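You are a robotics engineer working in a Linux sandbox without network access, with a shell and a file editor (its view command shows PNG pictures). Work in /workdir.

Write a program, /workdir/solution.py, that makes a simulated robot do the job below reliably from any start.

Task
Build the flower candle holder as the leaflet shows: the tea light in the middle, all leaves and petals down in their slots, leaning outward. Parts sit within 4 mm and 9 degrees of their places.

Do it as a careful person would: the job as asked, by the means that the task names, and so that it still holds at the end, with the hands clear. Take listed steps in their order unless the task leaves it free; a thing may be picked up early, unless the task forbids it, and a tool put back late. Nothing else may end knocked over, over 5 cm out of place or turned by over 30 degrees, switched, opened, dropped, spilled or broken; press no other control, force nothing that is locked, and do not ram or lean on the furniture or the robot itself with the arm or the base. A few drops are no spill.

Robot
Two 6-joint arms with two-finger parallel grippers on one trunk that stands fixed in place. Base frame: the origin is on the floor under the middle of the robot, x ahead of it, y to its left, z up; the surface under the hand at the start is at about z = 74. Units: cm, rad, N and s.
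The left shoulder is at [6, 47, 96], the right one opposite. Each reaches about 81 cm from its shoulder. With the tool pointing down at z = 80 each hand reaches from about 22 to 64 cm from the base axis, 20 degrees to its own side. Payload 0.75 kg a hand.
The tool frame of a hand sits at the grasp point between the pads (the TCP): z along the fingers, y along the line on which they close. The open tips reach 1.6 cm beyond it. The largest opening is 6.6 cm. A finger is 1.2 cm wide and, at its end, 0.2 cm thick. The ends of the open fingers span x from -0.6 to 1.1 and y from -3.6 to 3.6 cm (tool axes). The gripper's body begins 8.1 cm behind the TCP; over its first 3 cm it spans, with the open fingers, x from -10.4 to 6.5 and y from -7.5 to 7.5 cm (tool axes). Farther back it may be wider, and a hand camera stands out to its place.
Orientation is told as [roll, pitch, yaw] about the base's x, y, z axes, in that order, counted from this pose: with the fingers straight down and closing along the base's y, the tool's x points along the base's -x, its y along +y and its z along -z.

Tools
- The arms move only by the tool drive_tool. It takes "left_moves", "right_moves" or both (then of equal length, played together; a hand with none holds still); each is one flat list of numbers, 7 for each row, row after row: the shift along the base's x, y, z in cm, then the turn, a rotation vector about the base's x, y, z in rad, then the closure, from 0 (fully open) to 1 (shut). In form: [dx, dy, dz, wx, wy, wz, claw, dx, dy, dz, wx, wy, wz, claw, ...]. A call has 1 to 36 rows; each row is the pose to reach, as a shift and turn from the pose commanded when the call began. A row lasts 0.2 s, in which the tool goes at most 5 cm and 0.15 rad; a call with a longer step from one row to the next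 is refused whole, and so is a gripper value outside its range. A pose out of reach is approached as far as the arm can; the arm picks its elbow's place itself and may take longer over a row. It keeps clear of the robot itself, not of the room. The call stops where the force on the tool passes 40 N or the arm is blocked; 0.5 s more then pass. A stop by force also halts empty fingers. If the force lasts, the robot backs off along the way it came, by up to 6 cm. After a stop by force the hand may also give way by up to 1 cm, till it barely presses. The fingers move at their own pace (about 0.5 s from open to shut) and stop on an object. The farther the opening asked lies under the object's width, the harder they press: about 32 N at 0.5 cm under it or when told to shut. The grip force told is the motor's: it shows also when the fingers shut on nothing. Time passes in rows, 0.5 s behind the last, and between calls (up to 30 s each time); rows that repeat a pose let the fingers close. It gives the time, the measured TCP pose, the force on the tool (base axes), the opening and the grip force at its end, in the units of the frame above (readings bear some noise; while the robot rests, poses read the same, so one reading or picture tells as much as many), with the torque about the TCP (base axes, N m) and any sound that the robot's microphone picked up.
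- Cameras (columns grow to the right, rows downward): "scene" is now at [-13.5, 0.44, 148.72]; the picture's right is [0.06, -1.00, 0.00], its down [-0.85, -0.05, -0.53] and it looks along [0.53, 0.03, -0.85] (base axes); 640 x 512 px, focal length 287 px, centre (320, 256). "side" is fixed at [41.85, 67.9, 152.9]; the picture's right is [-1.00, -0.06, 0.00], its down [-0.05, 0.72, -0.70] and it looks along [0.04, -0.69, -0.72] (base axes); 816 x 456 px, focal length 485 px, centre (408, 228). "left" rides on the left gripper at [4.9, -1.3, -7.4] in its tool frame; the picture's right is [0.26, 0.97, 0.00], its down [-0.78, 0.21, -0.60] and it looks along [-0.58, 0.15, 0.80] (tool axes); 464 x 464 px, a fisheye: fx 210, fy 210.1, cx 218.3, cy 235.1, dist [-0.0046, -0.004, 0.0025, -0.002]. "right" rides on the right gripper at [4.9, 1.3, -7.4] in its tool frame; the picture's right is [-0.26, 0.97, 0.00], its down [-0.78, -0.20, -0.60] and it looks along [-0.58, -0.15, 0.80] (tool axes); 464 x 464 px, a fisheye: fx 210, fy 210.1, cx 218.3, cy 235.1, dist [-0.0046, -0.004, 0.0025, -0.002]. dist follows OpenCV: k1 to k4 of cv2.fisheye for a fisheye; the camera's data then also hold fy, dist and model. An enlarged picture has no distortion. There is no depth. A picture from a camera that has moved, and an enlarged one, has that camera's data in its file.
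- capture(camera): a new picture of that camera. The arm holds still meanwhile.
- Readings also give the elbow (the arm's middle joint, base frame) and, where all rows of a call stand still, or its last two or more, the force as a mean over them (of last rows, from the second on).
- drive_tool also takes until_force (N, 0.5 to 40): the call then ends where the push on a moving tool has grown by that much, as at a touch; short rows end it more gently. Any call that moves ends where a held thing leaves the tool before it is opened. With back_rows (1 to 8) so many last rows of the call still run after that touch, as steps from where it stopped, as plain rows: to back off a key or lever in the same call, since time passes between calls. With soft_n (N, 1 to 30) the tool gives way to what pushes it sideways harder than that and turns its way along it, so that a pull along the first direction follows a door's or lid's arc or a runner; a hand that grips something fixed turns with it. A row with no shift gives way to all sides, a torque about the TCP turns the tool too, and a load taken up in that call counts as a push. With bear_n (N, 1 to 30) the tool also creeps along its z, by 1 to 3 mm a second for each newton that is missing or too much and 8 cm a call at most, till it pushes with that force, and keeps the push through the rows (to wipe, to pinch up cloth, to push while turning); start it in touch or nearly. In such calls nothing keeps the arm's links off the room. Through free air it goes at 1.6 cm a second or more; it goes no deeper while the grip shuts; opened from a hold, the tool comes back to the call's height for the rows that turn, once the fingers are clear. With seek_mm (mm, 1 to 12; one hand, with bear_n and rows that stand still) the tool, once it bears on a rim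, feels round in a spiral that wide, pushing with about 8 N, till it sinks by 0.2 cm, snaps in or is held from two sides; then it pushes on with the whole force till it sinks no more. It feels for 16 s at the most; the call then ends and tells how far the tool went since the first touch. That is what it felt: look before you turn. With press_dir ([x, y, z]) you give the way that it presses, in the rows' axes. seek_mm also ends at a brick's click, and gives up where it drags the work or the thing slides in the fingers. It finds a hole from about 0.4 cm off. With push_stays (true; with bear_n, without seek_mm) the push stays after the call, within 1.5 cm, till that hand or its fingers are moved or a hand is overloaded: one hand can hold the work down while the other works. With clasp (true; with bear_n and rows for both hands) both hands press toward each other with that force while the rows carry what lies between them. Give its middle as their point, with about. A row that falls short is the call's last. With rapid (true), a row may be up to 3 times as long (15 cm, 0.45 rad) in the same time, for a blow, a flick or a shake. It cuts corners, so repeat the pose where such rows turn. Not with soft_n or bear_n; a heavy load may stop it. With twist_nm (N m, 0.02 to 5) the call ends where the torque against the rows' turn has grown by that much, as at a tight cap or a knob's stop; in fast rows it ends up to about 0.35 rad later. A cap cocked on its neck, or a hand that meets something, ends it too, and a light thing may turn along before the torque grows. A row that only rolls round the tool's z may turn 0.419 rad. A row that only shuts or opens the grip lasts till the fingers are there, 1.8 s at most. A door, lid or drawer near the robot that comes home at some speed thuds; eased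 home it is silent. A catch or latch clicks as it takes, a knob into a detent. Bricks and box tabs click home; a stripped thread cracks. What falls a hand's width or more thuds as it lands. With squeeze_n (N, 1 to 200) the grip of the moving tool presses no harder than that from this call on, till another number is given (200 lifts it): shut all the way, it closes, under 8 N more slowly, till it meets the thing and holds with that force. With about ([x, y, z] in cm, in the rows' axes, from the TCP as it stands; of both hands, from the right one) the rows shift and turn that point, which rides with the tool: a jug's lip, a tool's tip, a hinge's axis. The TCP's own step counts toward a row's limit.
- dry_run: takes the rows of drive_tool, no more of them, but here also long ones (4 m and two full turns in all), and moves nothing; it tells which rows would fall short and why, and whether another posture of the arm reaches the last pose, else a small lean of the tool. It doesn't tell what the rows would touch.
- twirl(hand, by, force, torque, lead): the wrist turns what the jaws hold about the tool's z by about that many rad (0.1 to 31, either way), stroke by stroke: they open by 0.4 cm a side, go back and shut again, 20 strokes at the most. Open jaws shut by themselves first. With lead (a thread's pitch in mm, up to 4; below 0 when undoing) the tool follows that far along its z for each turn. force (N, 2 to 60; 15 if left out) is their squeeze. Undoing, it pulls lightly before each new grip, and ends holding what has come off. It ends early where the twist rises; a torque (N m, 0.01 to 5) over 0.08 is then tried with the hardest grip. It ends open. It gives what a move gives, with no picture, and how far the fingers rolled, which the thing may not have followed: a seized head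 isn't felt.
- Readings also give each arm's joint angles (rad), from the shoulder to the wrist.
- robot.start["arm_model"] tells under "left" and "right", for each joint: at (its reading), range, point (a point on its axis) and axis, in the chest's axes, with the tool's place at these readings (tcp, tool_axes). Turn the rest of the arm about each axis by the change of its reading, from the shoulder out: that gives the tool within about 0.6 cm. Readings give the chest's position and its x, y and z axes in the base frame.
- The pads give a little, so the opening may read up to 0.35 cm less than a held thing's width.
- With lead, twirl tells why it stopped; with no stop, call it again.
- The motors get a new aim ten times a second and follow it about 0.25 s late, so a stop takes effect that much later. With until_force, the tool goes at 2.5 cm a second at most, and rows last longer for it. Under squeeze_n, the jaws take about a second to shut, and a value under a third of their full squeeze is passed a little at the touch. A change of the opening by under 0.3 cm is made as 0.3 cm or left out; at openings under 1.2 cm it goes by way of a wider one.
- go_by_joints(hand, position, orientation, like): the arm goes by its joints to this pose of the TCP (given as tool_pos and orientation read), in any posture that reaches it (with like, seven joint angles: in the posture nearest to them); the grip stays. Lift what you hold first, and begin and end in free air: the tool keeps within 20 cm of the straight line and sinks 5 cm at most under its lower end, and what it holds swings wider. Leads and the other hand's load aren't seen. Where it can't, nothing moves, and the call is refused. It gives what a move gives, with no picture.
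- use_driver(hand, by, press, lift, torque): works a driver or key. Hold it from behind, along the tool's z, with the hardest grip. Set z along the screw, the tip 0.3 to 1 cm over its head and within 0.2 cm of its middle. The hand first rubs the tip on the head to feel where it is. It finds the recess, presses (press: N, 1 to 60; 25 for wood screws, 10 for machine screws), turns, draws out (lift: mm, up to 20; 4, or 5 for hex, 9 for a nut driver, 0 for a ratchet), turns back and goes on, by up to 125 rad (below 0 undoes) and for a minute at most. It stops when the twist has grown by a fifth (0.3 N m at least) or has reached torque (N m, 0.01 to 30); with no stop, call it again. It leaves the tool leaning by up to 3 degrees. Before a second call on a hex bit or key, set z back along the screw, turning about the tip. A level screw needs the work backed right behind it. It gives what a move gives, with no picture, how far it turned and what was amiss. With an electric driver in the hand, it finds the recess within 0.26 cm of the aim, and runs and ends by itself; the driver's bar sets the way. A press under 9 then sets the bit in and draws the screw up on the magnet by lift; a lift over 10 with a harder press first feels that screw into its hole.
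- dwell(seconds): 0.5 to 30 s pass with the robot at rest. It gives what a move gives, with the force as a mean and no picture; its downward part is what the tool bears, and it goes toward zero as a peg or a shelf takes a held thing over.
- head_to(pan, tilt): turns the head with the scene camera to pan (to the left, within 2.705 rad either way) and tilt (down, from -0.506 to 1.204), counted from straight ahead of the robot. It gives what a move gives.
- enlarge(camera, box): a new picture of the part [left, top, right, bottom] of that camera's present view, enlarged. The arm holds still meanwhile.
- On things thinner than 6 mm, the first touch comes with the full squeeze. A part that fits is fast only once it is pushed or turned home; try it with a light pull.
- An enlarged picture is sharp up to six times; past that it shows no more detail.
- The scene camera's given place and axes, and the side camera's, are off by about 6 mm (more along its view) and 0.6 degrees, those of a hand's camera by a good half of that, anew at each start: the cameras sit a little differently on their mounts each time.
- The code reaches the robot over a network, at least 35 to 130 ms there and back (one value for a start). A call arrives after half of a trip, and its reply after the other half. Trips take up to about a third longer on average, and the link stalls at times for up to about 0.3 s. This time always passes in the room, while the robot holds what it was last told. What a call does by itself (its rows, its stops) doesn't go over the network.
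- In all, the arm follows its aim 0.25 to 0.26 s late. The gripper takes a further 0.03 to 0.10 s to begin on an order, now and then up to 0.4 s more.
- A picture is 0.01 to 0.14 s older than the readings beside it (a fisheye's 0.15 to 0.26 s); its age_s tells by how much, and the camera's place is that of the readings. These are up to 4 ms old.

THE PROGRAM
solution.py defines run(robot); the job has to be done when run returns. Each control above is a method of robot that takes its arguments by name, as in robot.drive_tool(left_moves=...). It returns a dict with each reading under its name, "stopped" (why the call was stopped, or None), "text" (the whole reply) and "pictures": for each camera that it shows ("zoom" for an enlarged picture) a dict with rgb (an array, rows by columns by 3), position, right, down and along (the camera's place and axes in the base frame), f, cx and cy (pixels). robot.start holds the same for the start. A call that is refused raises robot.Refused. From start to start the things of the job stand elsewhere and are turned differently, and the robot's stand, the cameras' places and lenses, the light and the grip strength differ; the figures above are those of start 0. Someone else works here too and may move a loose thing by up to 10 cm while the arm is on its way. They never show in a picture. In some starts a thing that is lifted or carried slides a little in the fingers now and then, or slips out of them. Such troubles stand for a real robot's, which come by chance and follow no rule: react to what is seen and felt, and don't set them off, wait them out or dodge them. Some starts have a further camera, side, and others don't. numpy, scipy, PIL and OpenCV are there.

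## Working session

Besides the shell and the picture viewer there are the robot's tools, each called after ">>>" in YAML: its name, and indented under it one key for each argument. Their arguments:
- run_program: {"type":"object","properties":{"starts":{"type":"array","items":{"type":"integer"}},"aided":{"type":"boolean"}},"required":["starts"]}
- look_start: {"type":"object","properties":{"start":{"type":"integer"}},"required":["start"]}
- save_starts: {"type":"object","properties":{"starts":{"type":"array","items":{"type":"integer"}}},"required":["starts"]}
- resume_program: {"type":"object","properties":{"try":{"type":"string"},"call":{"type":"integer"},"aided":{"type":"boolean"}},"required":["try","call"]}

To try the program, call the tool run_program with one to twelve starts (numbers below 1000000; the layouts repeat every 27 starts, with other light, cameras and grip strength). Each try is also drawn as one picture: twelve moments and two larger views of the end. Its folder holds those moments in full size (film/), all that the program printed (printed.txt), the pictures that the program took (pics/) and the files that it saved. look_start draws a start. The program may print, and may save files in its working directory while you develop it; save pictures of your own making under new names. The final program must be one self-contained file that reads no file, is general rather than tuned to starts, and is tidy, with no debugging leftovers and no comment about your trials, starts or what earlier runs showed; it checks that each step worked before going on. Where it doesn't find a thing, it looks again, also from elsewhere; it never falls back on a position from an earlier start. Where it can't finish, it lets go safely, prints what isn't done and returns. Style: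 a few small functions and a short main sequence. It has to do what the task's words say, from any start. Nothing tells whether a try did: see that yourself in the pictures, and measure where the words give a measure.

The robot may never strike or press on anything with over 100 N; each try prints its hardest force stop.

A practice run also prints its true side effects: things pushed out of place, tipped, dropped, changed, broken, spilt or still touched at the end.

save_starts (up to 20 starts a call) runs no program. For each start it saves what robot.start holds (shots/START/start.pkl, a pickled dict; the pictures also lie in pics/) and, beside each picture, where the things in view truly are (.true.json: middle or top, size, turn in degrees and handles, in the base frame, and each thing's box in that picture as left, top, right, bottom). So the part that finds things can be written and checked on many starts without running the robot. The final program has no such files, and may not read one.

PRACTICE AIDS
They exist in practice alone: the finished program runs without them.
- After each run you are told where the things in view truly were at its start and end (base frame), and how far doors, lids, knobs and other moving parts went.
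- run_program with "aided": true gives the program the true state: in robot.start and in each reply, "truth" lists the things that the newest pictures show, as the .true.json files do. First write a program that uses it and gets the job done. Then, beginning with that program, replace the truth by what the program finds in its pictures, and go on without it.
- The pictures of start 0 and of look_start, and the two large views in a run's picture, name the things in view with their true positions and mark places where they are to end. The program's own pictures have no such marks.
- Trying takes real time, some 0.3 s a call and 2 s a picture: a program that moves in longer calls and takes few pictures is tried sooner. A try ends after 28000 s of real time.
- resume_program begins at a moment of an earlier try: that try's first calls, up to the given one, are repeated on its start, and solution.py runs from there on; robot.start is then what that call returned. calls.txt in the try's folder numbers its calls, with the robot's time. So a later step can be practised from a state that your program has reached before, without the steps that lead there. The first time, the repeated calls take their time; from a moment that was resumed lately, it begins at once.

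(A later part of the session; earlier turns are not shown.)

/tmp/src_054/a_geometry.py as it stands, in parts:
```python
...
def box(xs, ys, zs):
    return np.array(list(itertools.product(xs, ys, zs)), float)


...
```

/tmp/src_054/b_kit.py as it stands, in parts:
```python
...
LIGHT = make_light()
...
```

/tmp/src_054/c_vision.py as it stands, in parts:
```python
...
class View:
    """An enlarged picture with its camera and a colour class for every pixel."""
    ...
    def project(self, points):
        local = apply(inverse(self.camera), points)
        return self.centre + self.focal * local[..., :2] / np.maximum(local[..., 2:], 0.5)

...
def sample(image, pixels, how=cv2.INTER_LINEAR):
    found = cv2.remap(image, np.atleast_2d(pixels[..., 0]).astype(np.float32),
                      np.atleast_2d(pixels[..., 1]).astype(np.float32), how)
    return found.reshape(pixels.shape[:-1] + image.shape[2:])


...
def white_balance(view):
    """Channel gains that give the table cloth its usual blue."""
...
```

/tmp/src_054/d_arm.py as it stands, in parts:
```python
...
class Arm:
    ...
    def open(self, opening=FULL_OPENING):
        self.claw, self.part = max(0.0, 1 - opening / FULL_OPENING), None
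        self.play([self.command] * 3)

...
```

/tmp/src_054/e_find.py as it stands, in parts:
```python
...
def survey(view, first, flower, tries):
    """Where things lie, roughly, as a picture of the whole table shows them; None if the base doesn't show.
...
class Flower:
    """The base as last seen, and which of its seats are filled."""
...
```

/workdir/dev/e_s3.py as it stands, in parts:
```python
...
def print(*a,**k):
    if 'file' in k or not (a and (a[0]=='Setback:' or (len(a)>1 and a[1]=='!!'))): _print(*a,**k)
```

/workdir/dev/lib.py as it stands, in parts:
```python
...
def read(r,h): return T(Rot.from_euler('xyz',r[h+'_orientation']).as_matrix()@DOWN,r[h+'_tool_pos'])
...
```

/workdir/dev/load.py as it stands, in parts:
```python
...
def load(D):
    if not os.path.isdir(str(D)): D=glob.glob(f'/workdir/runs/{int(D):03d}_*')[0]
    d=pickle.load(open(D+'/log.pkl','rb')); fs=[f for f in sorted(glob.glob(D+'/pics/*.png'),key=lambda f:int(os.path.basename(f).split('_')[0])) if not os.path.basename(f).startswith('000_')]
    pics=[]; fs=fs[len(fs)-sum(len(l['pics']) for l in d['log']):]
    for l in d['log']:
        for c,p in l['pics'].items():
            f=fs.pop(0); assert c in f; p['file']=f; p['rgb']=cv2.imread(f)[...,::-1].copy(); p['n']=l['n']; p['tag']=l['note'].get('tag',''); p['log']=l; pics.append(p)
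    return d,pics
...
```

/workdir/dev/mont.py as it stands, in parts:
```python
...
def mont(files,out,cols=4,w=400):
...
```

```bash
cd /workdir; cat dev/dbg.py | head -80; cat dev/lib.py | head -60; cat dev/mont.py; cd runs/056_start324/pics; for f in *_zoom.json; do python - $f <<'E'
import json,sys
d=json.load(open(sys.argv[1])); print(sys.argv[1][:3],[round(v,1) for v in d['position']],round(d['f']), end=' | ')
E
done | head -c 3500
```

```text
import pickle, time, traceback
np.set_printoptions(precision=2,suppress=True,linewidth=200)
OUT=open('trace.txt','w'); LOG=[]; NOTES=[]; PIC=[0]
class Spy:
    def __init__(s,robot):
        s.r=robot; s.start=dict(robot.start); s.Refused=robot.Refused
        if 'arm_model' not in s.start or 'left' not in s.start.get('pictures',{}):
            s.start.update(robot.dwell(seconds=.5)); s.start['chest position']=[0,0,96.]
            s.start['arm_model']={h:dict(point=[0,[6,47*k,0]]) for h,k in(('left',1),('right',-1))}
            s.start['pictures']={h:dict(f=210,cx=218.3,cy=235.1) for h in('left','right')}
    def __getattr__(s,name):
        def f(**k):
            r=getattr(s.r,name)(**k)
            LOG.append(dict(n=len(LOG)+1,call=name,args=k,reply={a:b for a,b in r.items() if a!='pictures'},pics={c:{a:b for a,b in p.items() if a!='rgb'} for c,p in r['pictures'].items()},note={}))
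            odd=[a for a in r if 'reach' in a or 'short' in a]
            if odd or r.get('stopped'): print(len(LOG),'!!',odd,r.get('stopped'))
            return r
        return f
_vi=View.__init__
def _init(s,picture,gain=1.0,mount=(0,0,0)):
    _vi(s,picture,gain,mount); s.n=len(LOG)
    if LOG: LOG[-1]['note'].update(gain=gain,mount=mount)
View.__init__=_init
_pl=Arm.play
def _play(s,path,*a,**k):
    q0=s.angles
    try: _pl(s,path,*a,**k)
    finally: LOG[-1]['note'].update(hand=s.hand,cmd=s.command.copy(),q=s.angles,q0=q0,tool=s.tool)
Arm.play=_play
def trace(tag,G=None,view=None,shapes=None,**k):
    f=lambda v:(f"{v[:3,3]} {np.degrees(turn_of(v)).round(1)}" if getattr(v,'shape',0)==(4,4) else f'{v:.2f}' if isinstance(v,float) else str(v))
    print(len(LOG),tag,'' if G is None else f(G),*[f'{a}={f(v)}' for a,v in k.items() if a!='pose'],file=OUT,flush=True)
    NOTES.append(dict(n=len(LOG),tag=tag,G=G,view=getattr(view,'n',None),shapes=shapes and [tuple(x) for x in shapes],**k))
SNAP=globals().get('SNAP',0)
def snap(arm,half=45):
    if not SNAP: return
    trace('snap',None,view=arm.look([80,100,360,380]))
_run=run
def run(robot):
    try: _run(Spy(robot))
    except Exception: print(''.join(l for l in traceback.format_exc().splitlines(True) if '^^' not in l)[-600:])
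    finally:
        print('calls',len(LOG),'pictures',sum(len(l['pics']) for l in LOG),'clock',[l['reply'].get('clock') for l in LOG if 'clock' in l['reply']][-1:],'cpu',round(time.process_time()))
        pickle.dump(dict(start={a:b for a,b in robot.start.items() if a!='pictures'},log=LOG,notes=NOTES),open('log.pkl','wb'))
import numpy as np, cv2, pickle
from scipy.spatial.transform import Rotation as Rot
np.set_printoptions(precision=3,suppress=True,linewidth=160)
DOWN=np.diag([-1.,1,-1])
def rv(v): return cv2.Rodrigues(np.asarray(v,float))[0]
def lg(R): return Rot.from_matrix(R).as_rotvec()
def T(R=np.eye(3),p=(0,0,0)):
    M=np.eye(4); M[:3,:3]=R; M[:3,3]=p; return M
def inv(M): return T(M[:3,:3].T,-M[:3,:3].T@M[:3,3])
def aim(p,az=0,pitch=0,roll=0):
    "tool at p, leaning by pitch toward azimuth az (degrees)"
    return T(rv([0,0,np.radians(az)])@rv([np.radians(roll),0,0])@rv([0,-np.radians(pitch),0])@DOWN,p)
def read(r,h): return T(Rot.from_euler('xyz',r[h+'_orientation']).as_matrix()@DOWN,r[h+'_tool_pos'])
IDX=[0,1,3,4,5,6]
class Kin:
    def __init__(s,start,h):
        m=start['arm_model'][h]; C=T(np.array(start['chest axes']).T,start['chest position'])
        s.q0=np.array(m['at'])[IDX]; s.lim=np.array(m['range'])[IDX]
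        s.P=np.array(m['point'])[IDX]@C[:3,:3].T+C[:3,3]
        A=np.array(m['axis'])[IDX]@C[:3,:3].T; s.A=A/np.linalg.norm(A,axis=1)[:,None]
        s.M=C@T(Rot.from_matrix(np.array(m['tool_axes']).T).as_matrix(),m['tcp'])
    def fk(s,q):
        G=np.eye(4); ax=[];pt=[]
        for a,p,d in zip(s.A,s.P,q-s.q0):
            ax.append(G[:3,:3]@a); pt.append(G[:3,:3]@p+G[:3,3]); R=rv(a*d); G=G@T(R,p-R@p)
        G=G@s.M; ax=np.array(ax)
        return G,np.hstack([np.cross(ax,G[:3,3]-np.array(pt)),ax]).T
    def ik(s,G,q):
        q=np.array(q,float); W=np.array([1,1,1,20,20,20.])
        for _ in range(60):
            F,J=s.fk(q); e=np.r_[G[:3,3]-F[:3,3],lg(G[:3,:3]@F[:3,:3].T)]*W
            if np.linalg.norm(e)<1e-4: break
            J=J*W[:,None]; d=J.T@np.linalg.solve(J@J.T+.05*np.eye(6),e)
            q=np.clip(q+d*min(1,.3/np.abs(d).max()),*s.lim.T)
        return q,np.linalg.norm(e)
class Log:
    def __init__(s,robot): s.r=robot; s.log=[]; s.start=robot.start; s.Refused=robot.Refused; s.n=0
    def __getattr__(s,name):
        def f(**k):
            r=getattr(s.r,name)(**k); s.n+=1
            s.log.append(dict(n=s.n,call=name,args=k,reply={a:b for a,b in r.items() if a!='pictures'},
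               pics={c:{a:b for a,b in p.items() if a!='rgb'} for c,p in r['pictures'].items()},note={}))
            return r
        return f
    def note(s,**k): s.log[-1]['note'].update(k)
    def save(s): pickle.dump(dict(start={a:b for a,b in s.start.items() if a!='pictures'},log=s.log),open('log.pkl','wb'))
class Arm:
    def __init__(s,robot,h):
        s.robot=robot; s.h=h; s.k=Kin(robot.start,h); s.r=robot.start; s.cmd=T(DOWN,robot.start[h+'_tool_pos']); s.claw=0; s.qc=s.k.q0
    @property
    def pose(s): return read(s.r,s.h)
    @property
    def q(s): return np.array(s.r[s.h+'_joint angles'])[IDX]
    def go(s,*goals,claw=None,step=3,turn=.12,hold=1,**kw):
        if claw is not None: s.claw=claw
        path=[];cur=s.cmd
        for G in goals:
            d=G[:3,3]-cur[:3,3]; w=lg(G[:3,:3]@cur[:3,:3].T)
            n=int(max(1,np.ceil(np.linalg.norm(d)/step),np.ceil(np.linalg.norm(w)/turn)))
            path+=[T(rv(w*i/n)@cur[:3,:3],cur[:3,3]+d*i/n) for i in range(1,n+1)]; cur=G
import sys,cv2,numpy as np
def mont(files,out,cols=4,w=400):
    ims=[]
    for f in files:
        im=cv2.imread(f) if isinstance(f,str) else f
        h=int(im.shape[0]*w/im.shape[1]); ims.append(cv2.resize(im,(w,h),interpolation=cv2.INTER_AREA))
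    H=max(i.shape[0] for i in ims)
    ims=[np.pad(i,((0,H-i.shape[0]),(0,0),(0,0))) for i in ims]
    while len(ims)%cols: ims.append(np.zeros_like(ims[0]))
    cv2.imwrite(out,np.vstack([np.hstack(ims[i:i+cols]) for i in range(0,len(ims),cols)]))
if __name__=='__main__':
    mont(sys.argv[4:],sys.argv[1],int(sys.argv[2]),int(sys.argv[3]))
004 [31.8, 16.3, 98.4] 346 | 010 [31.6, -16.6, 99.5] 346 | 019 [-12.8, 0.0, 149.5] 463 | 020 [-12.8, 0.0, 149.5] 342 | 024 [37.3, 18.8, 111.5] 108 | 032 [31.2, 8.5, 88.9] 231 | 038 [32.2, 5.4, 90.3] 231 | 040 [32.4, 4.4, 86.0] 231 | 043 [32.9, 4.0, 83.2] 231 | 045 [32.8, 3.6, 83.4] 231 | 047 [32.8, 3.7, 83.2] 231 | 069 [43.6, 5.4, 93.2] 231 | 072 [44.8, 3.5, 85.9] 231 | 096 [-12.8, 0.0, 149.5] 463 | 097 [-12.8, 0.0, 149.5] 342 | 101 [37.0, 18.9, 111.6] 108 | 108 [23.2, -11.8, 89.2] 231 | 113 [24.1, 1.8, 89.1] 231 | 120 [31.8, -16.4, 89.1] 231 | 122 [31.1, -17.6, 83.9] 231 | 124 [30.3, -16.6, 82.1] 231 | 127 [30.3, -16.4, 82.2] 231 | 129 [30.3, -16.4, 82.2] 231 | 138 [-12.8, 0.0, 149.5] 463 | 139 [-12.8, 0.0, 149.5] 342 | 143 [37.2, 18.7, 111.6] 108 | 148 [37.1, -18.7, 111.2] 108 | 155 [22.1, -21.0, 88.7] 231 | 161 [33.4, -18.9, 85.8] 231 | 163 [30.9, -18.4, 83.3] 231 | 166 [29.1, -17.5, 80.8] 231 | 168 [29.2, -17.2, 80.5] 231 | 175 [24.9, -8.8, 88.1] 231 | 177 [26.3, -12.3, 84.4] 231 | 178 [26.3, -12.3, 84.4] 1454 | 180 [25.9, -12.3, 83.6] 231 | 181 [25.9, -12.3, 83.6] 1456 | 183 [26.0, -12.3, 82.7] 231 | 184 [26.0, -12.3, 82.7] 1456 | 187 [26.0, -12.2, 83.8] 231 | 188 [26.0, -12.2, 83.8] 1456 | 191 [26.1, -12.2, 82.8] 231 | 192 [26.1, -12.2, 82.8] 1456 | 195 [26.1, -12.7, 83.6] 231 | 196 [26.1, -12.7, 83.6] 1456 | 198 [26.0, -12.5, 82.6] 231 | 199 [26.0, -12.5, 82.6] 1456 | 202 [26.1, -12.2, 82.2] 231 | 203 [26.1, -12.2, 82.2] 1454 |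 208 [25.2, -13.7, 85.7] 231 | 214 [-12.8, 0.0, 149.5] 463 | 219 [-12.8, 0.0, 149.5] 463 | 225 [-12.8, 0.0, 149.5] 463 | 230 [-12.8, 0.0, 149.5] 463 | 235 [-12.8, 0.0, 149.5] 463 | 241 [-12.8, 0.0, 149.5] 463 | 246 [-12.8, 0.0, 149.5] 463 | 251 [-12.8, 0.0, 149.5] 463 | 257 [-12.8, 0.0, 149.5] 463 | 262 [-12.8, 0.0, 149.5] 463 | 267 [-12.8, 0.0, 149.5] 463 | 272 [-12.8, 0.0, 149.5] 463 | 278 [-12.8, 0.0, 149.5] 463 | 283 [-12.8, 0.0, 149.5] 463 | 288 [-12.8, 0.0, 149.5] 463 | 293 [-12.8, 0.0, 149.5] 463 | 299 [-12.8, 0.0, 149.5] 463 | 304 [-12.8, 0.0, 149.5] 463 | 309 [-12.8, 0.0, 149.5] 463 | 314 [-12.8, 0.0, 149.5] 463 | 320 [-12.8, 0.0, 149.5] 463 | 325 [-12.8, 0.0, 149.5] 463 | 330 [-12.8, 0.0, 149.5] 463 | 335 [-12.8, 0.0, 149.5] 463 | 
```

```bash
cd /workdir; P=runs/056_start324/pics; python dev/mont.py /tmp/m1.png 4 400 $P/019_zoom.png $P/032_zoom.png $P/047_zoom.png $P/069_zoom.png $P/096_zoom.png $P/108_zoom.png $P/113_zoom.png $P/120_zoom.png $P/129_zoom.png $P/138_zoom.png $P/208_zoom.png $P/214_zoom.png
cat > /tmp/t324.py <<'E'
import sys,json,cv2,numpy as np,glob
np.set_printoptions(precision=2,suppress=True,linewidth=200)
src=''.join(open(f).read() for f in sorted(glob.glob('/workdir/src/[a-z]_*.py')))
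def trace(*a,**k): pass
exec(src)
P='/workdir/runs/056_start324/pics/'
def pic(n):
    d=json.load(open(P+f'{n:03d}_zoom.json')); d['rgb']=cv2.imread(P+f'{n:03d}_zoom.png')[...,::-1].copy(); return d
def V(n):
    p=pic(n); return View(p,white_balance(View(p)))
first=V(19)
for n,filled in((19,0),(20,0),(96,0),(97,0),(138,0),(214,1),(219,1)):
    f=Flower()
    if filled: f.filled[LIGHT.name]={0}
    s=survey(V(n),first,f,lambda p:0)
    print(n,s and (s.base,{k:len(v) for k,v in s.stock.items()},s.strays, np.isnan(s.clutter).any()))
E
python /tmp/t324.py
```

```text
19 None
20 None
96 None
97 None
138 None
214 (array([68.75,  8.  , 76.4 ]), {'tea light': 0, 'leaf': 5, 'petal': 0}, {'tea light': [], 'leaf': [], 'petal': [array([ 52.4 , -30.72,  75.4 ]), array([ 56.04, -23.32,  75.4 ]), array([ 59.51, -16.05,  75.4 ]), array([ 62.39, -31.18,  75.4 ]), array([ 66.  , -23.96,  75.4 ])]}, np.False_)
219 (array([68.75,  8.  , 76.4 ]), {'tea light': 0, 'leaf': 5, 'petal': 0}, {'tea light': [], 'leaf': [], 'petal': [array([ 52.41, -30.73,  75.4 ]), array([ 56.04, -23.33,  75.4 ]), array([ 59.51, -16.05,  75.4 ]), array([ 62.37, -31.18,  75.4 ]), array([ 66.09, -24.08,  75.4 ]), array([67.34,  5.78, 75.4 ])]}, np.False_)
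```

View /tmp/m1.png

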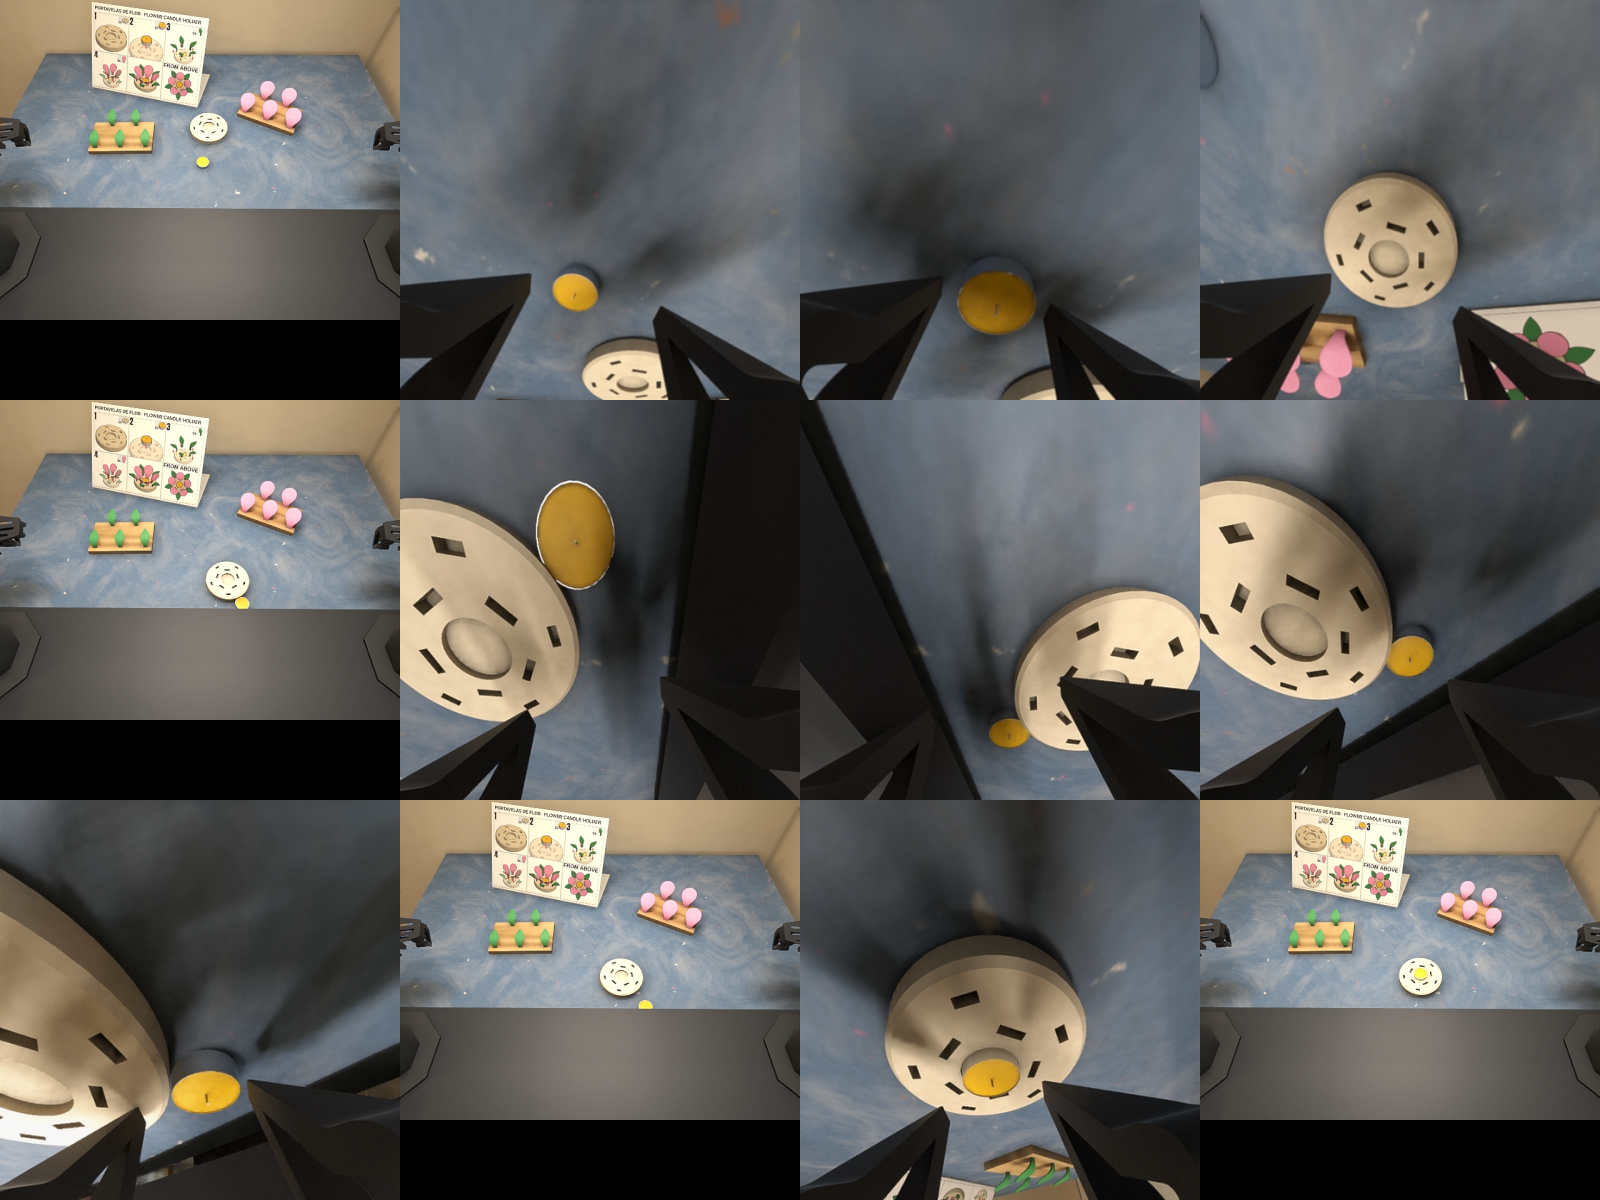

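```bash
cd /workdir; cat > /tmp/hv.py <<'E'
import sys,json,cv2,numpy as np,glob,os
np.set_printoptions(precision=2,suppress=True,linewidth=200)
def load(srcdir='/workdir/src'):
    g={'trace':lambda *a,**k:None}
    exec(''.join(open(f).read() for f in sorted(glob.glob(srcdir+'/[a-z]_*.py'))),g); return type('M',(),{k:(staticmethod(v) if callable(v) and not isinstance(v,type) else v) for k,v in g.items() if not k.startswith('__')})
def pic(f):
    d=json.load(open(f)); d['rgb']=cv2.imread(f[:-5]+'.png')[...,::-1].copy(); return d
def heads(D):
    out=[]
    for f in sorted(glob.glob(D+'/pics/*_zoom.json')):
        d=json.load(open(f))
        if d['position'][2]>135 and d['f']>430: out.append(f)
    return out
PAL=np.array([(0,0,0),(60,60,60),(120,0,120),(60,110,200),(250,250,230),(170,110,40),(255,220,0),(0,180,0),(255,130,190)],np.uint8)
E
cat > /tmp/t2.py <<'E'
exec(open('/tmp/hv.py').read())
M=load()
seen=set()
for D in sorted(glob.glob('/workdir/runs/0*_start*'),reverse=True):
    s=int(D.split('start')[-1])
    if s in seen: continue
    H=heads(D)
    if not H: continue
    seen.add(s); p=pic(H[0]); g=M.white_balance(M.View(p)); v=M.View(p,g)
    grid=M.box(np.arange(28,62,.5),np.arange(-45,45,.5),(74,)); c=np.median(M.sample(p['rgb'],v.project(grid)),axis=0)
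    print(D[-12:],len(H),'gain',g,'cloth',c,'clip',(p['rgb'].min(2)>=250).sum(),(p['rgb'].max(2)>=254).sum())
E
python /tmp/t2.py | sort -k1,1 | awk '{print}' | sort -t'p' -k2 -n -r | head -70; ls shots | wc -l
```

```text
056_start324 27 gain [0.92 1.   1.09] cloth [149. 160. 166.] clip 327 19894
046_start101 12 gain [0.94 1.   1.03] cloth [137. 150. 166.] clip 257 10149
048_start200 19 gain [0.96 1.   1.01] cloth [111. 124. 138.] clip 75 449
/045_start32 12 gain [0.95 1.   1.04] cloth [113. 125. 138.] clip 59 438
s/027_start5 1 gain [0.97 1.   0.99] cloth [ 99. 112. 128.] clip 45 57
054_start302 13 gain [0.96 1.   1.04] cloth [111. 124. 137.] clip 41 527
/045_start27 12 gain [0.96 1.   1.04] cloth [102. 114. 124.] clip 40 184
051_start219 27 gain [0.92 1.   1.05] cloth [120. 128. 138.] clip 39 3653
/042_start23 3 gain [0.96 1.   1.03] cloth [105. 118. 129.] clip 29 136
048_start203 14 gain [0.96 1.   1.01] cloth [104. 117. 130.] clip 21 94
055_start316 13 gain [0.94 1.   1.04] cloth [119. 130. 142.] clip 19 1427
/045_start34 12 gain [0.91 1.   1.1 ] cloth [117. 124. 128.] clip 13 809
/031_start10 12 gain [0.94 1.   1.07] cloth [103. 112. 118.] clip 12 82
049_start210 14 gain [0.88 1.   1.09] cloth [111. 114. 118.] clip 10 269
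s/043_start1 3 gain [0.96 1.   1.05] cloth [120. 133. 144.] clip 9 2609
049_start209 12 gain [0.96 1.   1.05] cloth [102.  113.  122.5] clip 9 53
054_start304 12 gain [0.93 1.   1.03] cloth [109. 118. 129.] clip 8 149
054_start311 13 gain [0.94 1.   1.05] cloth [102. 112. 120.] clip 7 45
046_start100 12 gain [0.93 1.   1.08] cloth [112. 120. 128.] clip 7 222
051_start217 16 gain [0.93 1.   1.05] cloth [105. 113. 122.] clip 6 52
053_start235 18 gain [0.92 1.   1.07] cloth [107. 113. 121.] clip 5 72
/034_start11 9 gain [0.96 1.   1.03] cloth [106. 118. 129.] clip 5 75
055_start314 12 gain [0.91 1.   1.12] cloth [115. 121. 122.] clip 4 380
054_start300 12 gain [0.95 1.   1.04] cloth [ 97. 108. 117.] clip 4 29
046_start105 13 gain [0.97 1.   1.04] cloth [103. 116. 128.] clip 4 69
046_start104 12 gain [0.94 1.   1.04] cloth [110. 120. 130.] clip 3 76
049_start208 13 gain [0.94 1.   1.07] cloth [115. 126. 134.] clip 2 228
/045_start38 12 gain [0.97 1.   1.04] cloth [113. 128. 138.] clip 2 182
s/042_start4 5 gain [0.96 1.   1.02] cloth [ 91. 101. 112.] clip 1 6
055_start323 12 gain [0.96 1.   1.06] cloth [ 97. 108. 116.] clip 1 3
054_start303 12 gain [0.89 1.   1.06] cloth [115. 120. 128.] clip 1 1427
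051_start222 20 gain [0.91 1.   1.11] cloth [105. 111. 114.] clip 1 53
049_start215 13 gain [0.93 1.   1.04] cloth [ 95. 103. 113.] clip 1 10
049_start214 12 gain [0.99 1.   1.09] cloth [106. 121. 127.] clip 1 35
/047_start12 12 gain [0.94 1.   1.06] cloth [104. 114. 123.] clip 1 34
/043_start14 3 gain [0.93 1.   1.08] cloth [108. 117. 123.] clip 1 91
s/047_start3 12 gain [0.93 1.   1.05] cloth [105. 114. 124.] clip 0 79
s/047_start2 12 gain [0.94 1.   1.06] cloth [105. 115. 123.] clip 0 28
s/042_start8 3 gain [0.92 1.   1.06] cloth [ 89.  95. 100.] clip 0 0
s/035_start6 3 gain [0.98 1.   1.03] cloth [ 89. 101. 113.] clip 0 0
s/031_start9 12 gain [0.94 1.   1.08] cloth [118. 129. 136.] clip 0 1732
s/030_start0 4 gain [0.97 1.   1.04] cloth [100. 113. 122.] clip 0 0
s/024_start7 12 gain [0.92 1.   1.07] cloth [120. 127. 134.] clip 0 1216
056_start326 14 gain [1.07 1.   0.94] cloth [ 91. 113. 136.] clip 0 0
056_start325 12 gain [0.89 1.   1.11] cloth [110. 114. 118.] clip 0 1
055_start322 12 gain [0.94 1.   1.  ] cloth [115. 124. 142.] clip 0 6
055_start321 13 gain [0.97 1.   1.05] cloth [104. 118. 127.] clip 0 0
055_start320 12 gain [0.91 1.   1.08] cloth [100. 106. 111.] clip 0 0
055_start319 12 gain [0.89 1.   1.1 ] cloth [122. 126. 129.] clip 0 2263
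055_start318 12 gain [0.99 1.   1.02] cloth [106. 121. 136.] clip 0 0
055_start317 12 gain [0.92 1.   1.07] cloth [103. 110. 117.] clip 0 4
055_start315 12 gain [0.95 1.   1.02] cloth [102. 113. 125.] clip 0 18
055_start313 12 gain [0.93 1.   1.03] cloth [112. 121. 132.] clip 0 39
055_start312 12 gain [0.93 1.   1.08] cloth [103. 112. 118.] clip 0 11
054_start310 13 gain [0.95 1.   1.06] cloth [111. 122. 131.] clip 0 1
054_start309 12 gain [0.95 1.   1.07] cloth [106. 118. 125.] clip 0 40
054_start308 12 gain [0.93 1.   1.11] cloth [105. 115. 117.] clip 0 2
054_start307 13 gain [0.9  1.   1.06] cloth [115. 119. 127.] clip 0 225
054_start306 12 gain [0.92 1.   1.08] cloth [115. 124. 131.] clip 0 786
054_start305 12 gain [0.95 1.   1.05] cloth [ 96. 106. 114.] clip 0 1
054_start301 12 gain [0.95 1.   1.06] cloth [102. 112. 119.] clip 0 0
053_start236 21 gain [0.9  1.   1.11] cloth [117. 123. 125.] clip 0 597
053_start234 20 gain [0.92 1.   1.08] cloth [103. 109. 114.] clip 0 0
053_start233 12 gain [0.94 1.   1.08] cloth [103. 112. 117.] clip 0 0
053_start232 16 gain [0.98 1.   1.04] cloth [ 93. 106. 114.] clip 0 0
053_start231 17 gain [0.95 1.   1.07] cloth [119. 132. 140.] clip 0 1151
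053_start230 15 gain [0.91 1.   1.08] cloth [90. 95. 99.] clip 0 0
053_start229 14 gain [0.92 1.   1.05] cloth [ 99. 107. 115.] clip 0 0
053_start228 15 gain [1.02 1.   1.04] cloth [ 96. 114. 125.] clip 0 1
053_start226 17 gain [0.9  1.   1.09] cloth [ 93.  97. 100.] clip 0 0
27
```

>>> save_starts:
  starts: [405,432,459,486,513,540,567,594,621,648,675,702,729,756,783,810,837,864,891,918]

```text
shots/405: start.pkl, pics/000_scene.true.json, pics/000_right.true.json, pics/000_left.true.json, pics/000_side.true.json
shots/432: start.pkl, pics/000_scene.true.json, pics/000_right.true.json, pics/000_left.true.json, pics/000_side.true.json
shots/459: start.pkl, pics/000_scene.true.json, pics/000_right.true.json, pics/000_left.true.json, pics/000_side.true.json
shots/486: start.pkl, pics/000_scene.true.json, pics/000_right.true.json, pics/000_left.true.json, pics/000_side.true.json
shots/513: start.pkl, pics/000_scene.true.json, pics/000_right.true.json, pics/000_left.true.json, pics/000_side.true.json
shots/540: start.pkl, pics/000_scene.true.json, pics/000_right.true.json, pics/000_left.true.json, pics/000_side.true.json
shots/567: start.pkl, pics/000_scene.true.json, pics/000_right.true.json, pics/000_left.true.json, pics/000_side.true.json
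shots/594: start.pkl, pics/000_scene.true.json, pics/000_right.true.json, pics/000_left.true.json, pics/000_side.true.json
shots/621: start.pkl, pics/000_scene.true.json, pics/000_right.true.json, pics/000_left.true.json, pics/000_side.true.json
shots/648: start.pkl, pics/000_scene.true.json, pics/000_right.true.json, pics/000_left.true.json, pics/000_side.true.json
shots/675: start.pkl, pics/000_scene.true.json, pics/000_right.true.json, pics/000_left.true.json, pics/000_side.true.json
shots/702: start.pkl, pics/000_scene.true.json, pics/000_right.true.json, pics/000_left.true.json, pics/000_side.true.json
shots/729: start.pkl, pics/000_scene.true.json, pics/000_right.true.json, pics/000_left.true.json, pics/000_side.true.json
shots/756: start.pkl, pics/000_scene.true.json, pics/000_right.true.json, pics/000_left.true.json, pics/000_side.true.json
shots/783: start.pkl, pics/000_scene.true.json, pics/000_right.true.json, pics/000_left.true.json, pics/000_side.true.json
shots/810: start.pkl, pics/000_scene.true.json, pics/000_right.true.json, pics/000_left.true.json, pics/000_side.true.json
shots/837: start.pkl, pics/000_scene.true.json, pics/000_right.true.json, pics/000_left.true.json, pics/000_side.true.json
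shots/864: start.pkl, pics/000_scene.true.json, pics/000_right.true.json, pics/000_left.true.json, pics/000_side.true.json
shots/891: start.pkl, pics/000_scene.true.json, pics/000_right.true.json, pics/000_left.true.json, pics/000_side.true.json
shots/918: start.pkl, pics/000_scene.true.json, pics/000_right.true.json, pics/000_left.true.json, pics/000_side.true.json
```

>>> save_starts:
  starts: [945,972,999,1026,1053,1080,1107,1134,1161,1188,1215,1242,1269,1296,1323,1350,1377,1404,1431,324]

```text
shots/945: start.pkl, pics/000_scene.true.json, pics/000_right.true.json, pics/000_left.true.json, pics/000_side.true.json
shots/972: start.pkl, pics/000_scene.true.json, pics/000_right.true.json, pics/000_left.true.json, pics/000_side.true.json
shots/999: start.pkl, pics/000_scene.true.json, pics/000_right.true.json, pics/000_left.true.json, pics/000_side.true.json
shots/1026: start.pkl, pics/000_scene.true.json, pics/000_right.true.json, pics/000_left.true.json, pics/000_side.true.json
shots/1053: start.pkl, pics/000_scene.true.json, pics/000_right.true.json, pics/000_left.true.json, pics/000_side.true.json
shots/1080: start.pkl, pics/000_scene.true.json, pics/000_right.true.json, pics/000_left.true.json, pics/000_side.true.json
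shots/1107: start.pkl, pics/000_scene.true.json, pics/000_right.true.json, pics/000_left.true.json, pics/000_side.true.json
shots/1134: start.pkl, pics/000_scene.true.json, pics/000_right.true.json, pics/000_left.true.json, pics/000_side.true.json
shots/1161: start.pkl, pics/000_scene.true.json, pics/000_right.true.json, pics/000_left.true.json, pics/000_side.true.json
shots/1188: start.pkl, pics/000_scene.true.json, pics/000_right.true.json, pics/000_left.true.json, pics/000_side.true.json
shots/1215: start.pkl, pics/000_scene.true.json, pics/000_right.true.json, pics/000_left.true.json, pics/000_side.true.json
shots/1242: start.pkl, pics/000_scene.true.json, pics/000_right.true.json, pics/000_left.true.json, pics/000_side.true.json
shots/1269: start.pkl, pics/000_scene.true.json, pics/000_right.true.json, pics/000_left.true.json, pics/000_side.true.json
shots/1296: start.pkl, pics/000_scene.true.json, pics/000_right.true.json, pics/000_left.true.json, pics/000_side.true.json
shots/1323: start.pkl, pics/000_scene.true.json, pics/000_right.true.json, pics/000_left.true.json, pics/000_side.true.json
shots/1350: start.pkl, pics/000_scene.true.json, pics/000_right.true.json, pics/000_left.true.json, pics/000_side.true.json
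shots/1377: start.pkl, pics/000_scene.true.json, pics/000_right.true.json, pics/000_left.true.json, pics/000_side.true.json
shots/1404: start.pkl, pics/000_scene.true.json, pics/000_right.true.json, pics/000_left.true.json, pics/000_side.true.json
shots/1431: start.pkl, pics/000_scene.true.json, pics/000_right.true.json, pics/000_left.true.json, pics/000_side.true.json
shots/324: start.pkl, pics/000_scene.true.json, pics/000_right.true.json, pics/000_left.true.json, pics/000_side.true.json
```

>>> save_starts:
  starts: [1458,1485,1512,1539,1566,1593,1620,1647,1674,1701,1728,1755,1782,1809,1836,1863,1890,1917,1944,1971]

```text
shots/1458: start.pkl, pics/000_scene.true.json, pics/000_right.true.json, pics/000_left.true.json, pics/000_side.true.json
shots/1485: start.pkl, pics/000_scene.true.json, pics/000_right.true.json, pics/000_left.true.json, pics/000_side.true.json
shots/1512: start.pkl, pics/000_scene.true.json, pics/000_right.true.json, pics/000_left.true.json, pics/000_side.true.json
shots/1539: start.pkl, pics/000_scene.true.json, pics/000_right.true.json, pics/000_left.true.json, pics/000_side.true.json
shots/1566: start.pkl, pics/000_scene.true.json, pics/000_right.true.json, pics/000_left.true.json, pics/000_side.true.json
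shots/1593: start.pkl, pics/000_scene.true.json, pics/000_right.true.json, pics/000_left.true.json, pics/000_side.true.json
shots/1620: start.pkl, pics/000_scene.true.json, pics/000_right.true.json, pics/000_left.true.json, pics/000_side.true.json
shots/1647: start.pkl, pics/000_scene.true.json, pics/000_right.true.json, pics/000_left.true.json, pics/000_side.true.json
shots/1674: start.pkl, pics/000_scene.true.json, pics/000_right.true.json, pics/000_left.true.json, pics/000_side.true.json
shots/1701: start.pkl, pics/000_scene.true.json, pics/000_right.true.json, pics/000_left.true.json, pics/000_side.true.json
shots/1728: start.pkl, pics/000_scene.true.json, pics/000_right.true.json, pics/000_left.true.json, pics/000_side.true.json
shots/1755: start.pkl, pics/000_scene.true.json, pics/000_right.true.json, pics/000_left.true.json, pics/000_side.true.json
shots/1782: start.pkl, pics/000_scene.true.json, pics/000_right.true.json, pics/000_left.true.json, pics/000_side.true.json
shots/1809: start.pkl, pics/000_scene.true.json, pics/000_right.true.json, pics/000_left.true.json, pics/000_side.true.json
shots/1836: start.pkl, pics/000_scene.true.json, pics/000_right.true.json, pics/000_left.true.json, pics/000_side.true.json
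shots/1863: start.pkl, pics/000_scene.true.json, pics/000_right.true.json, pics/000_left.true.json, pics/000_side.true.json
shots/1890: start.pkl, pics/000_scene.true.json, pics/000_right.true.json, pics/000_left.true.json, pics/000_side.true.json
shots/1917: start.pkl, pics/000_scene.true.json, pics/000_right.true.json, pics/000_left.true.json, pics/000_side.true.json
shots/1944: start.pkl, pics/000_scene.true.json, pics/000_right.true.json, pics/000_left.true.json, pics/000_side.true.json
shots/1971: start.pkl, pics/000_scene.true.json, pics/000_right.true.json, pics/000_left.true.json, pics/000_side.true.json
```

```bash
cd /workdir; cat > /tmp/t3.py <<'E'
exec(open('/tmp/hv.py').read())
import pickle
rows=[]
S=sorted(int(os.path.basename(d)) for d in glob.glob('/workdir/shots/*') if int(os.path.basename(d))%27==0)
st={s:pickle.load(open(f'/workdir/shots/{s}/start.pkl','rb')) for s in S}
for cam in('scene','left','right'):
    med={s:np.percentile(st[s]['pictures'][cam]['rgb'][60:400,100:400].reshape(-1,3),70,axis=0) for s in S}
    ref=np.median(list(med.values()),axis=0)
    print(cam,ref)
    r={s:med[s]/ref for s in S}
    o=sorted(S,key=lambda s:r[s][1]); print(' level',[(s,round(r[s][1],2)) for s in o[:5]+o[-6:]])
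    o=sorted(S,key=lambda s:r[s][0]/r[s][2]); print(' r/b',[(s,round(r[s][0]/r[s][2],2)) for s in o[:5]+o[-5:]])
    o=sorted(S,key=lambda s:r[s][1]**2/r[s][0]/r[s][2]); print(' g',[(s,round(r[s][1]/np.sqrt(r[s][0]*r[s][2]),2)) for s in o[:3]+o[-3:]])
print(len(S))
E
python /tmp/t3.py | sed 's/np.float64//g'
```

```text
scene [139. 128. 116.]
 level [(1431, (0.79)), (1620, (0.88)), (999, (0.91)), (837, (0.92)), (945, (0.92)), (567, (1.12)), (1269, (1.12)), (1458, (1.16)), (1863, (1.2)), (621, (1.21)), (324, (1.53))]
 r/b [(1836, (0.75)), (1755, (0.78)), (0, (0.78)), (1134, (0.81)), (1269, (0.85)), (1728, (1.15)), (810, (1.16)), (702, (1.16)), (486, (1.16)), (1971, (1.17))]
 g [(810, (0.96)), (1674, (0.97)), (1350, (0.97)), (1404, (1.04)), (675, (1.05)), (1269, (1.06))]
left [160. 164. 167.]
 level [(1512, (0.77)), (702, (0.82)), (999, (0.84)), (837, (0.87)), (1377, (0.88)), (1269, (1.1)), (1809, (1.11)), (1350, (1.12)), (1890, (1.12)), (621, (1.15)), (459, (1.18))]
 r/b [(675, (0.84)), (1485, (0.91)), (1539, (0.92)), (972, (0.93)), (1728, (0.93)), (1215, (1.12)), (783, (1.13)), (918, (1.13)), (1350, (1.13)), (1782, (1.2))]
 g [(999, (0.96)), (1161, (0.97)), (1917, (0.97)), (675, (1.03)), (1863, (1.03)), (486, (1.03))]
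right [152. 157. 150.]
 level [(1080, (0.82)), (1647, (0.85)), (0, (0.87)), (1971, (0.87)), (837, (0.9)), (513, (1.14)), (783, (1.14)), (864, (1.14)), (1809, (1.14)), (945, (1.15)), (459, (1.22))]
 r/b [(1242, (0.81)), (1944, (0.83)), (756, (0.84)), (540, (0.88)), (567, (0.89)), (1431, (1.17)), (1701, (1.17)), (432, (1.17)), (1782, (1.22)), (864, (1.27))]
 g [(1755, (0.95)), (621, (0.95)), (1215, (0.95)), (1485, (1.02)), (783, (1.03)), (1431, (1.03))]
61
```

```bash
cd /workdir; cat > /tmp/t4.py <<'E'
exec(open('/tmp/hv.py').read())
import sys; sys.path.insert(0,'/workdir/dev'); from mont import mont
M=load(sys.argv[1] if len(sys.argv)>1 else '/workdir/src')
P='/workdir/runs/056_start324/pics/'
def V(n,g=None):
    p=pic(P+f'{n:03d}_zoom.json'); return M.View(p,M.white_balance(M.View(p)) if g is None else g)
first=V(19); raw=pic(P+'019_zoom.json')['rgb']
for name,pt in dict(base=(50.5,-6.2,76.4),base2=(46.2,-2.2,76.4),wax=(36.7,-.3,75.6),petal=(52.3,-30.1,79),petal2=(59.5,-15.8,79),wood=(47,22,75.8),leaf=(44.1,34,78)).items():
    u,v=first.project(np.array(pt)).round().astype(int); print(name,raw[v,u],first.classes[v,u])
gl=M.white_balance(M.View(pic(P+'004_zoom.json'))); print(gl)
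ims=[]
for n,g,filled in((19,None,0),(24,gl,0),(214,None,1)):
    v=V(n,g); ims+=[np.clip(v.rgb,0,255).astype(np.uint8)[...,::-1],PAL[v.classes][...,::-1]]
    f=M.Flower(); f.filled['tea light']={0} if filled else set()
    s=M.survey(v,first,f,lambda p:0)
    print(n,s and (s.base,{k:len(v) for k,v in s.stock.items()},s.strays,len(s.clutter)))
    if s:
        c=s.clutter; c=c[(c[:,0]>20)&(c[:,0]<46)&(abs(c[:,1])<14)]; print('  clutter in the middle',len(c),c[:6].tolist())
mont(ims,'/tmp/m2.png',2,700)
E
python /tmp/t4.py
```

```text
base [255 255 246] 3
base2 [255 255 241] 3
wax [255 254  78] 5
petal [255 211 226] 3
petal2 [254 215 230] 3
wood [255 200 125] 5
leaf [119 194 109] 7
[0.93 1.   1.1 ]
19 None
24 (array([48.75,  1.75, 76.4 ]), {'tea light': 0, 'leaf': 5, 'petal': 5}, {'tea light': [array([36.3 ,  3.61, 75.4 ])], 'leaf': [], 'petal': []}, 2500)
  clutter in the middle 0 []
214 (array([68.75,  8.  , 76.4 ]), {'tea light': 0, 'leaf': 5, 'petal': 0}, {'tea light': [], 'leaf': [], 'petal': [array([ 52.4 , -30.72,  75.4 ]), array([ 56.04, -23.32,  75.4 ]), array([ 59.51, -16.05,  75.4 ]), array([ 62.39, -31.18,  75.4 ]), array([ 66.  , -23.96,  75.4 ])]}, 2387)
  clutter in the middle 9 [[31.25, -6.5, 75.8], [31.25, -5.75, 75.8], [31.25, -5.0, 75.8], [31.25, -4.25, 75.8], [32.0, -6.5, 75.8], [32.0, -5.75, 75.8]]
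```

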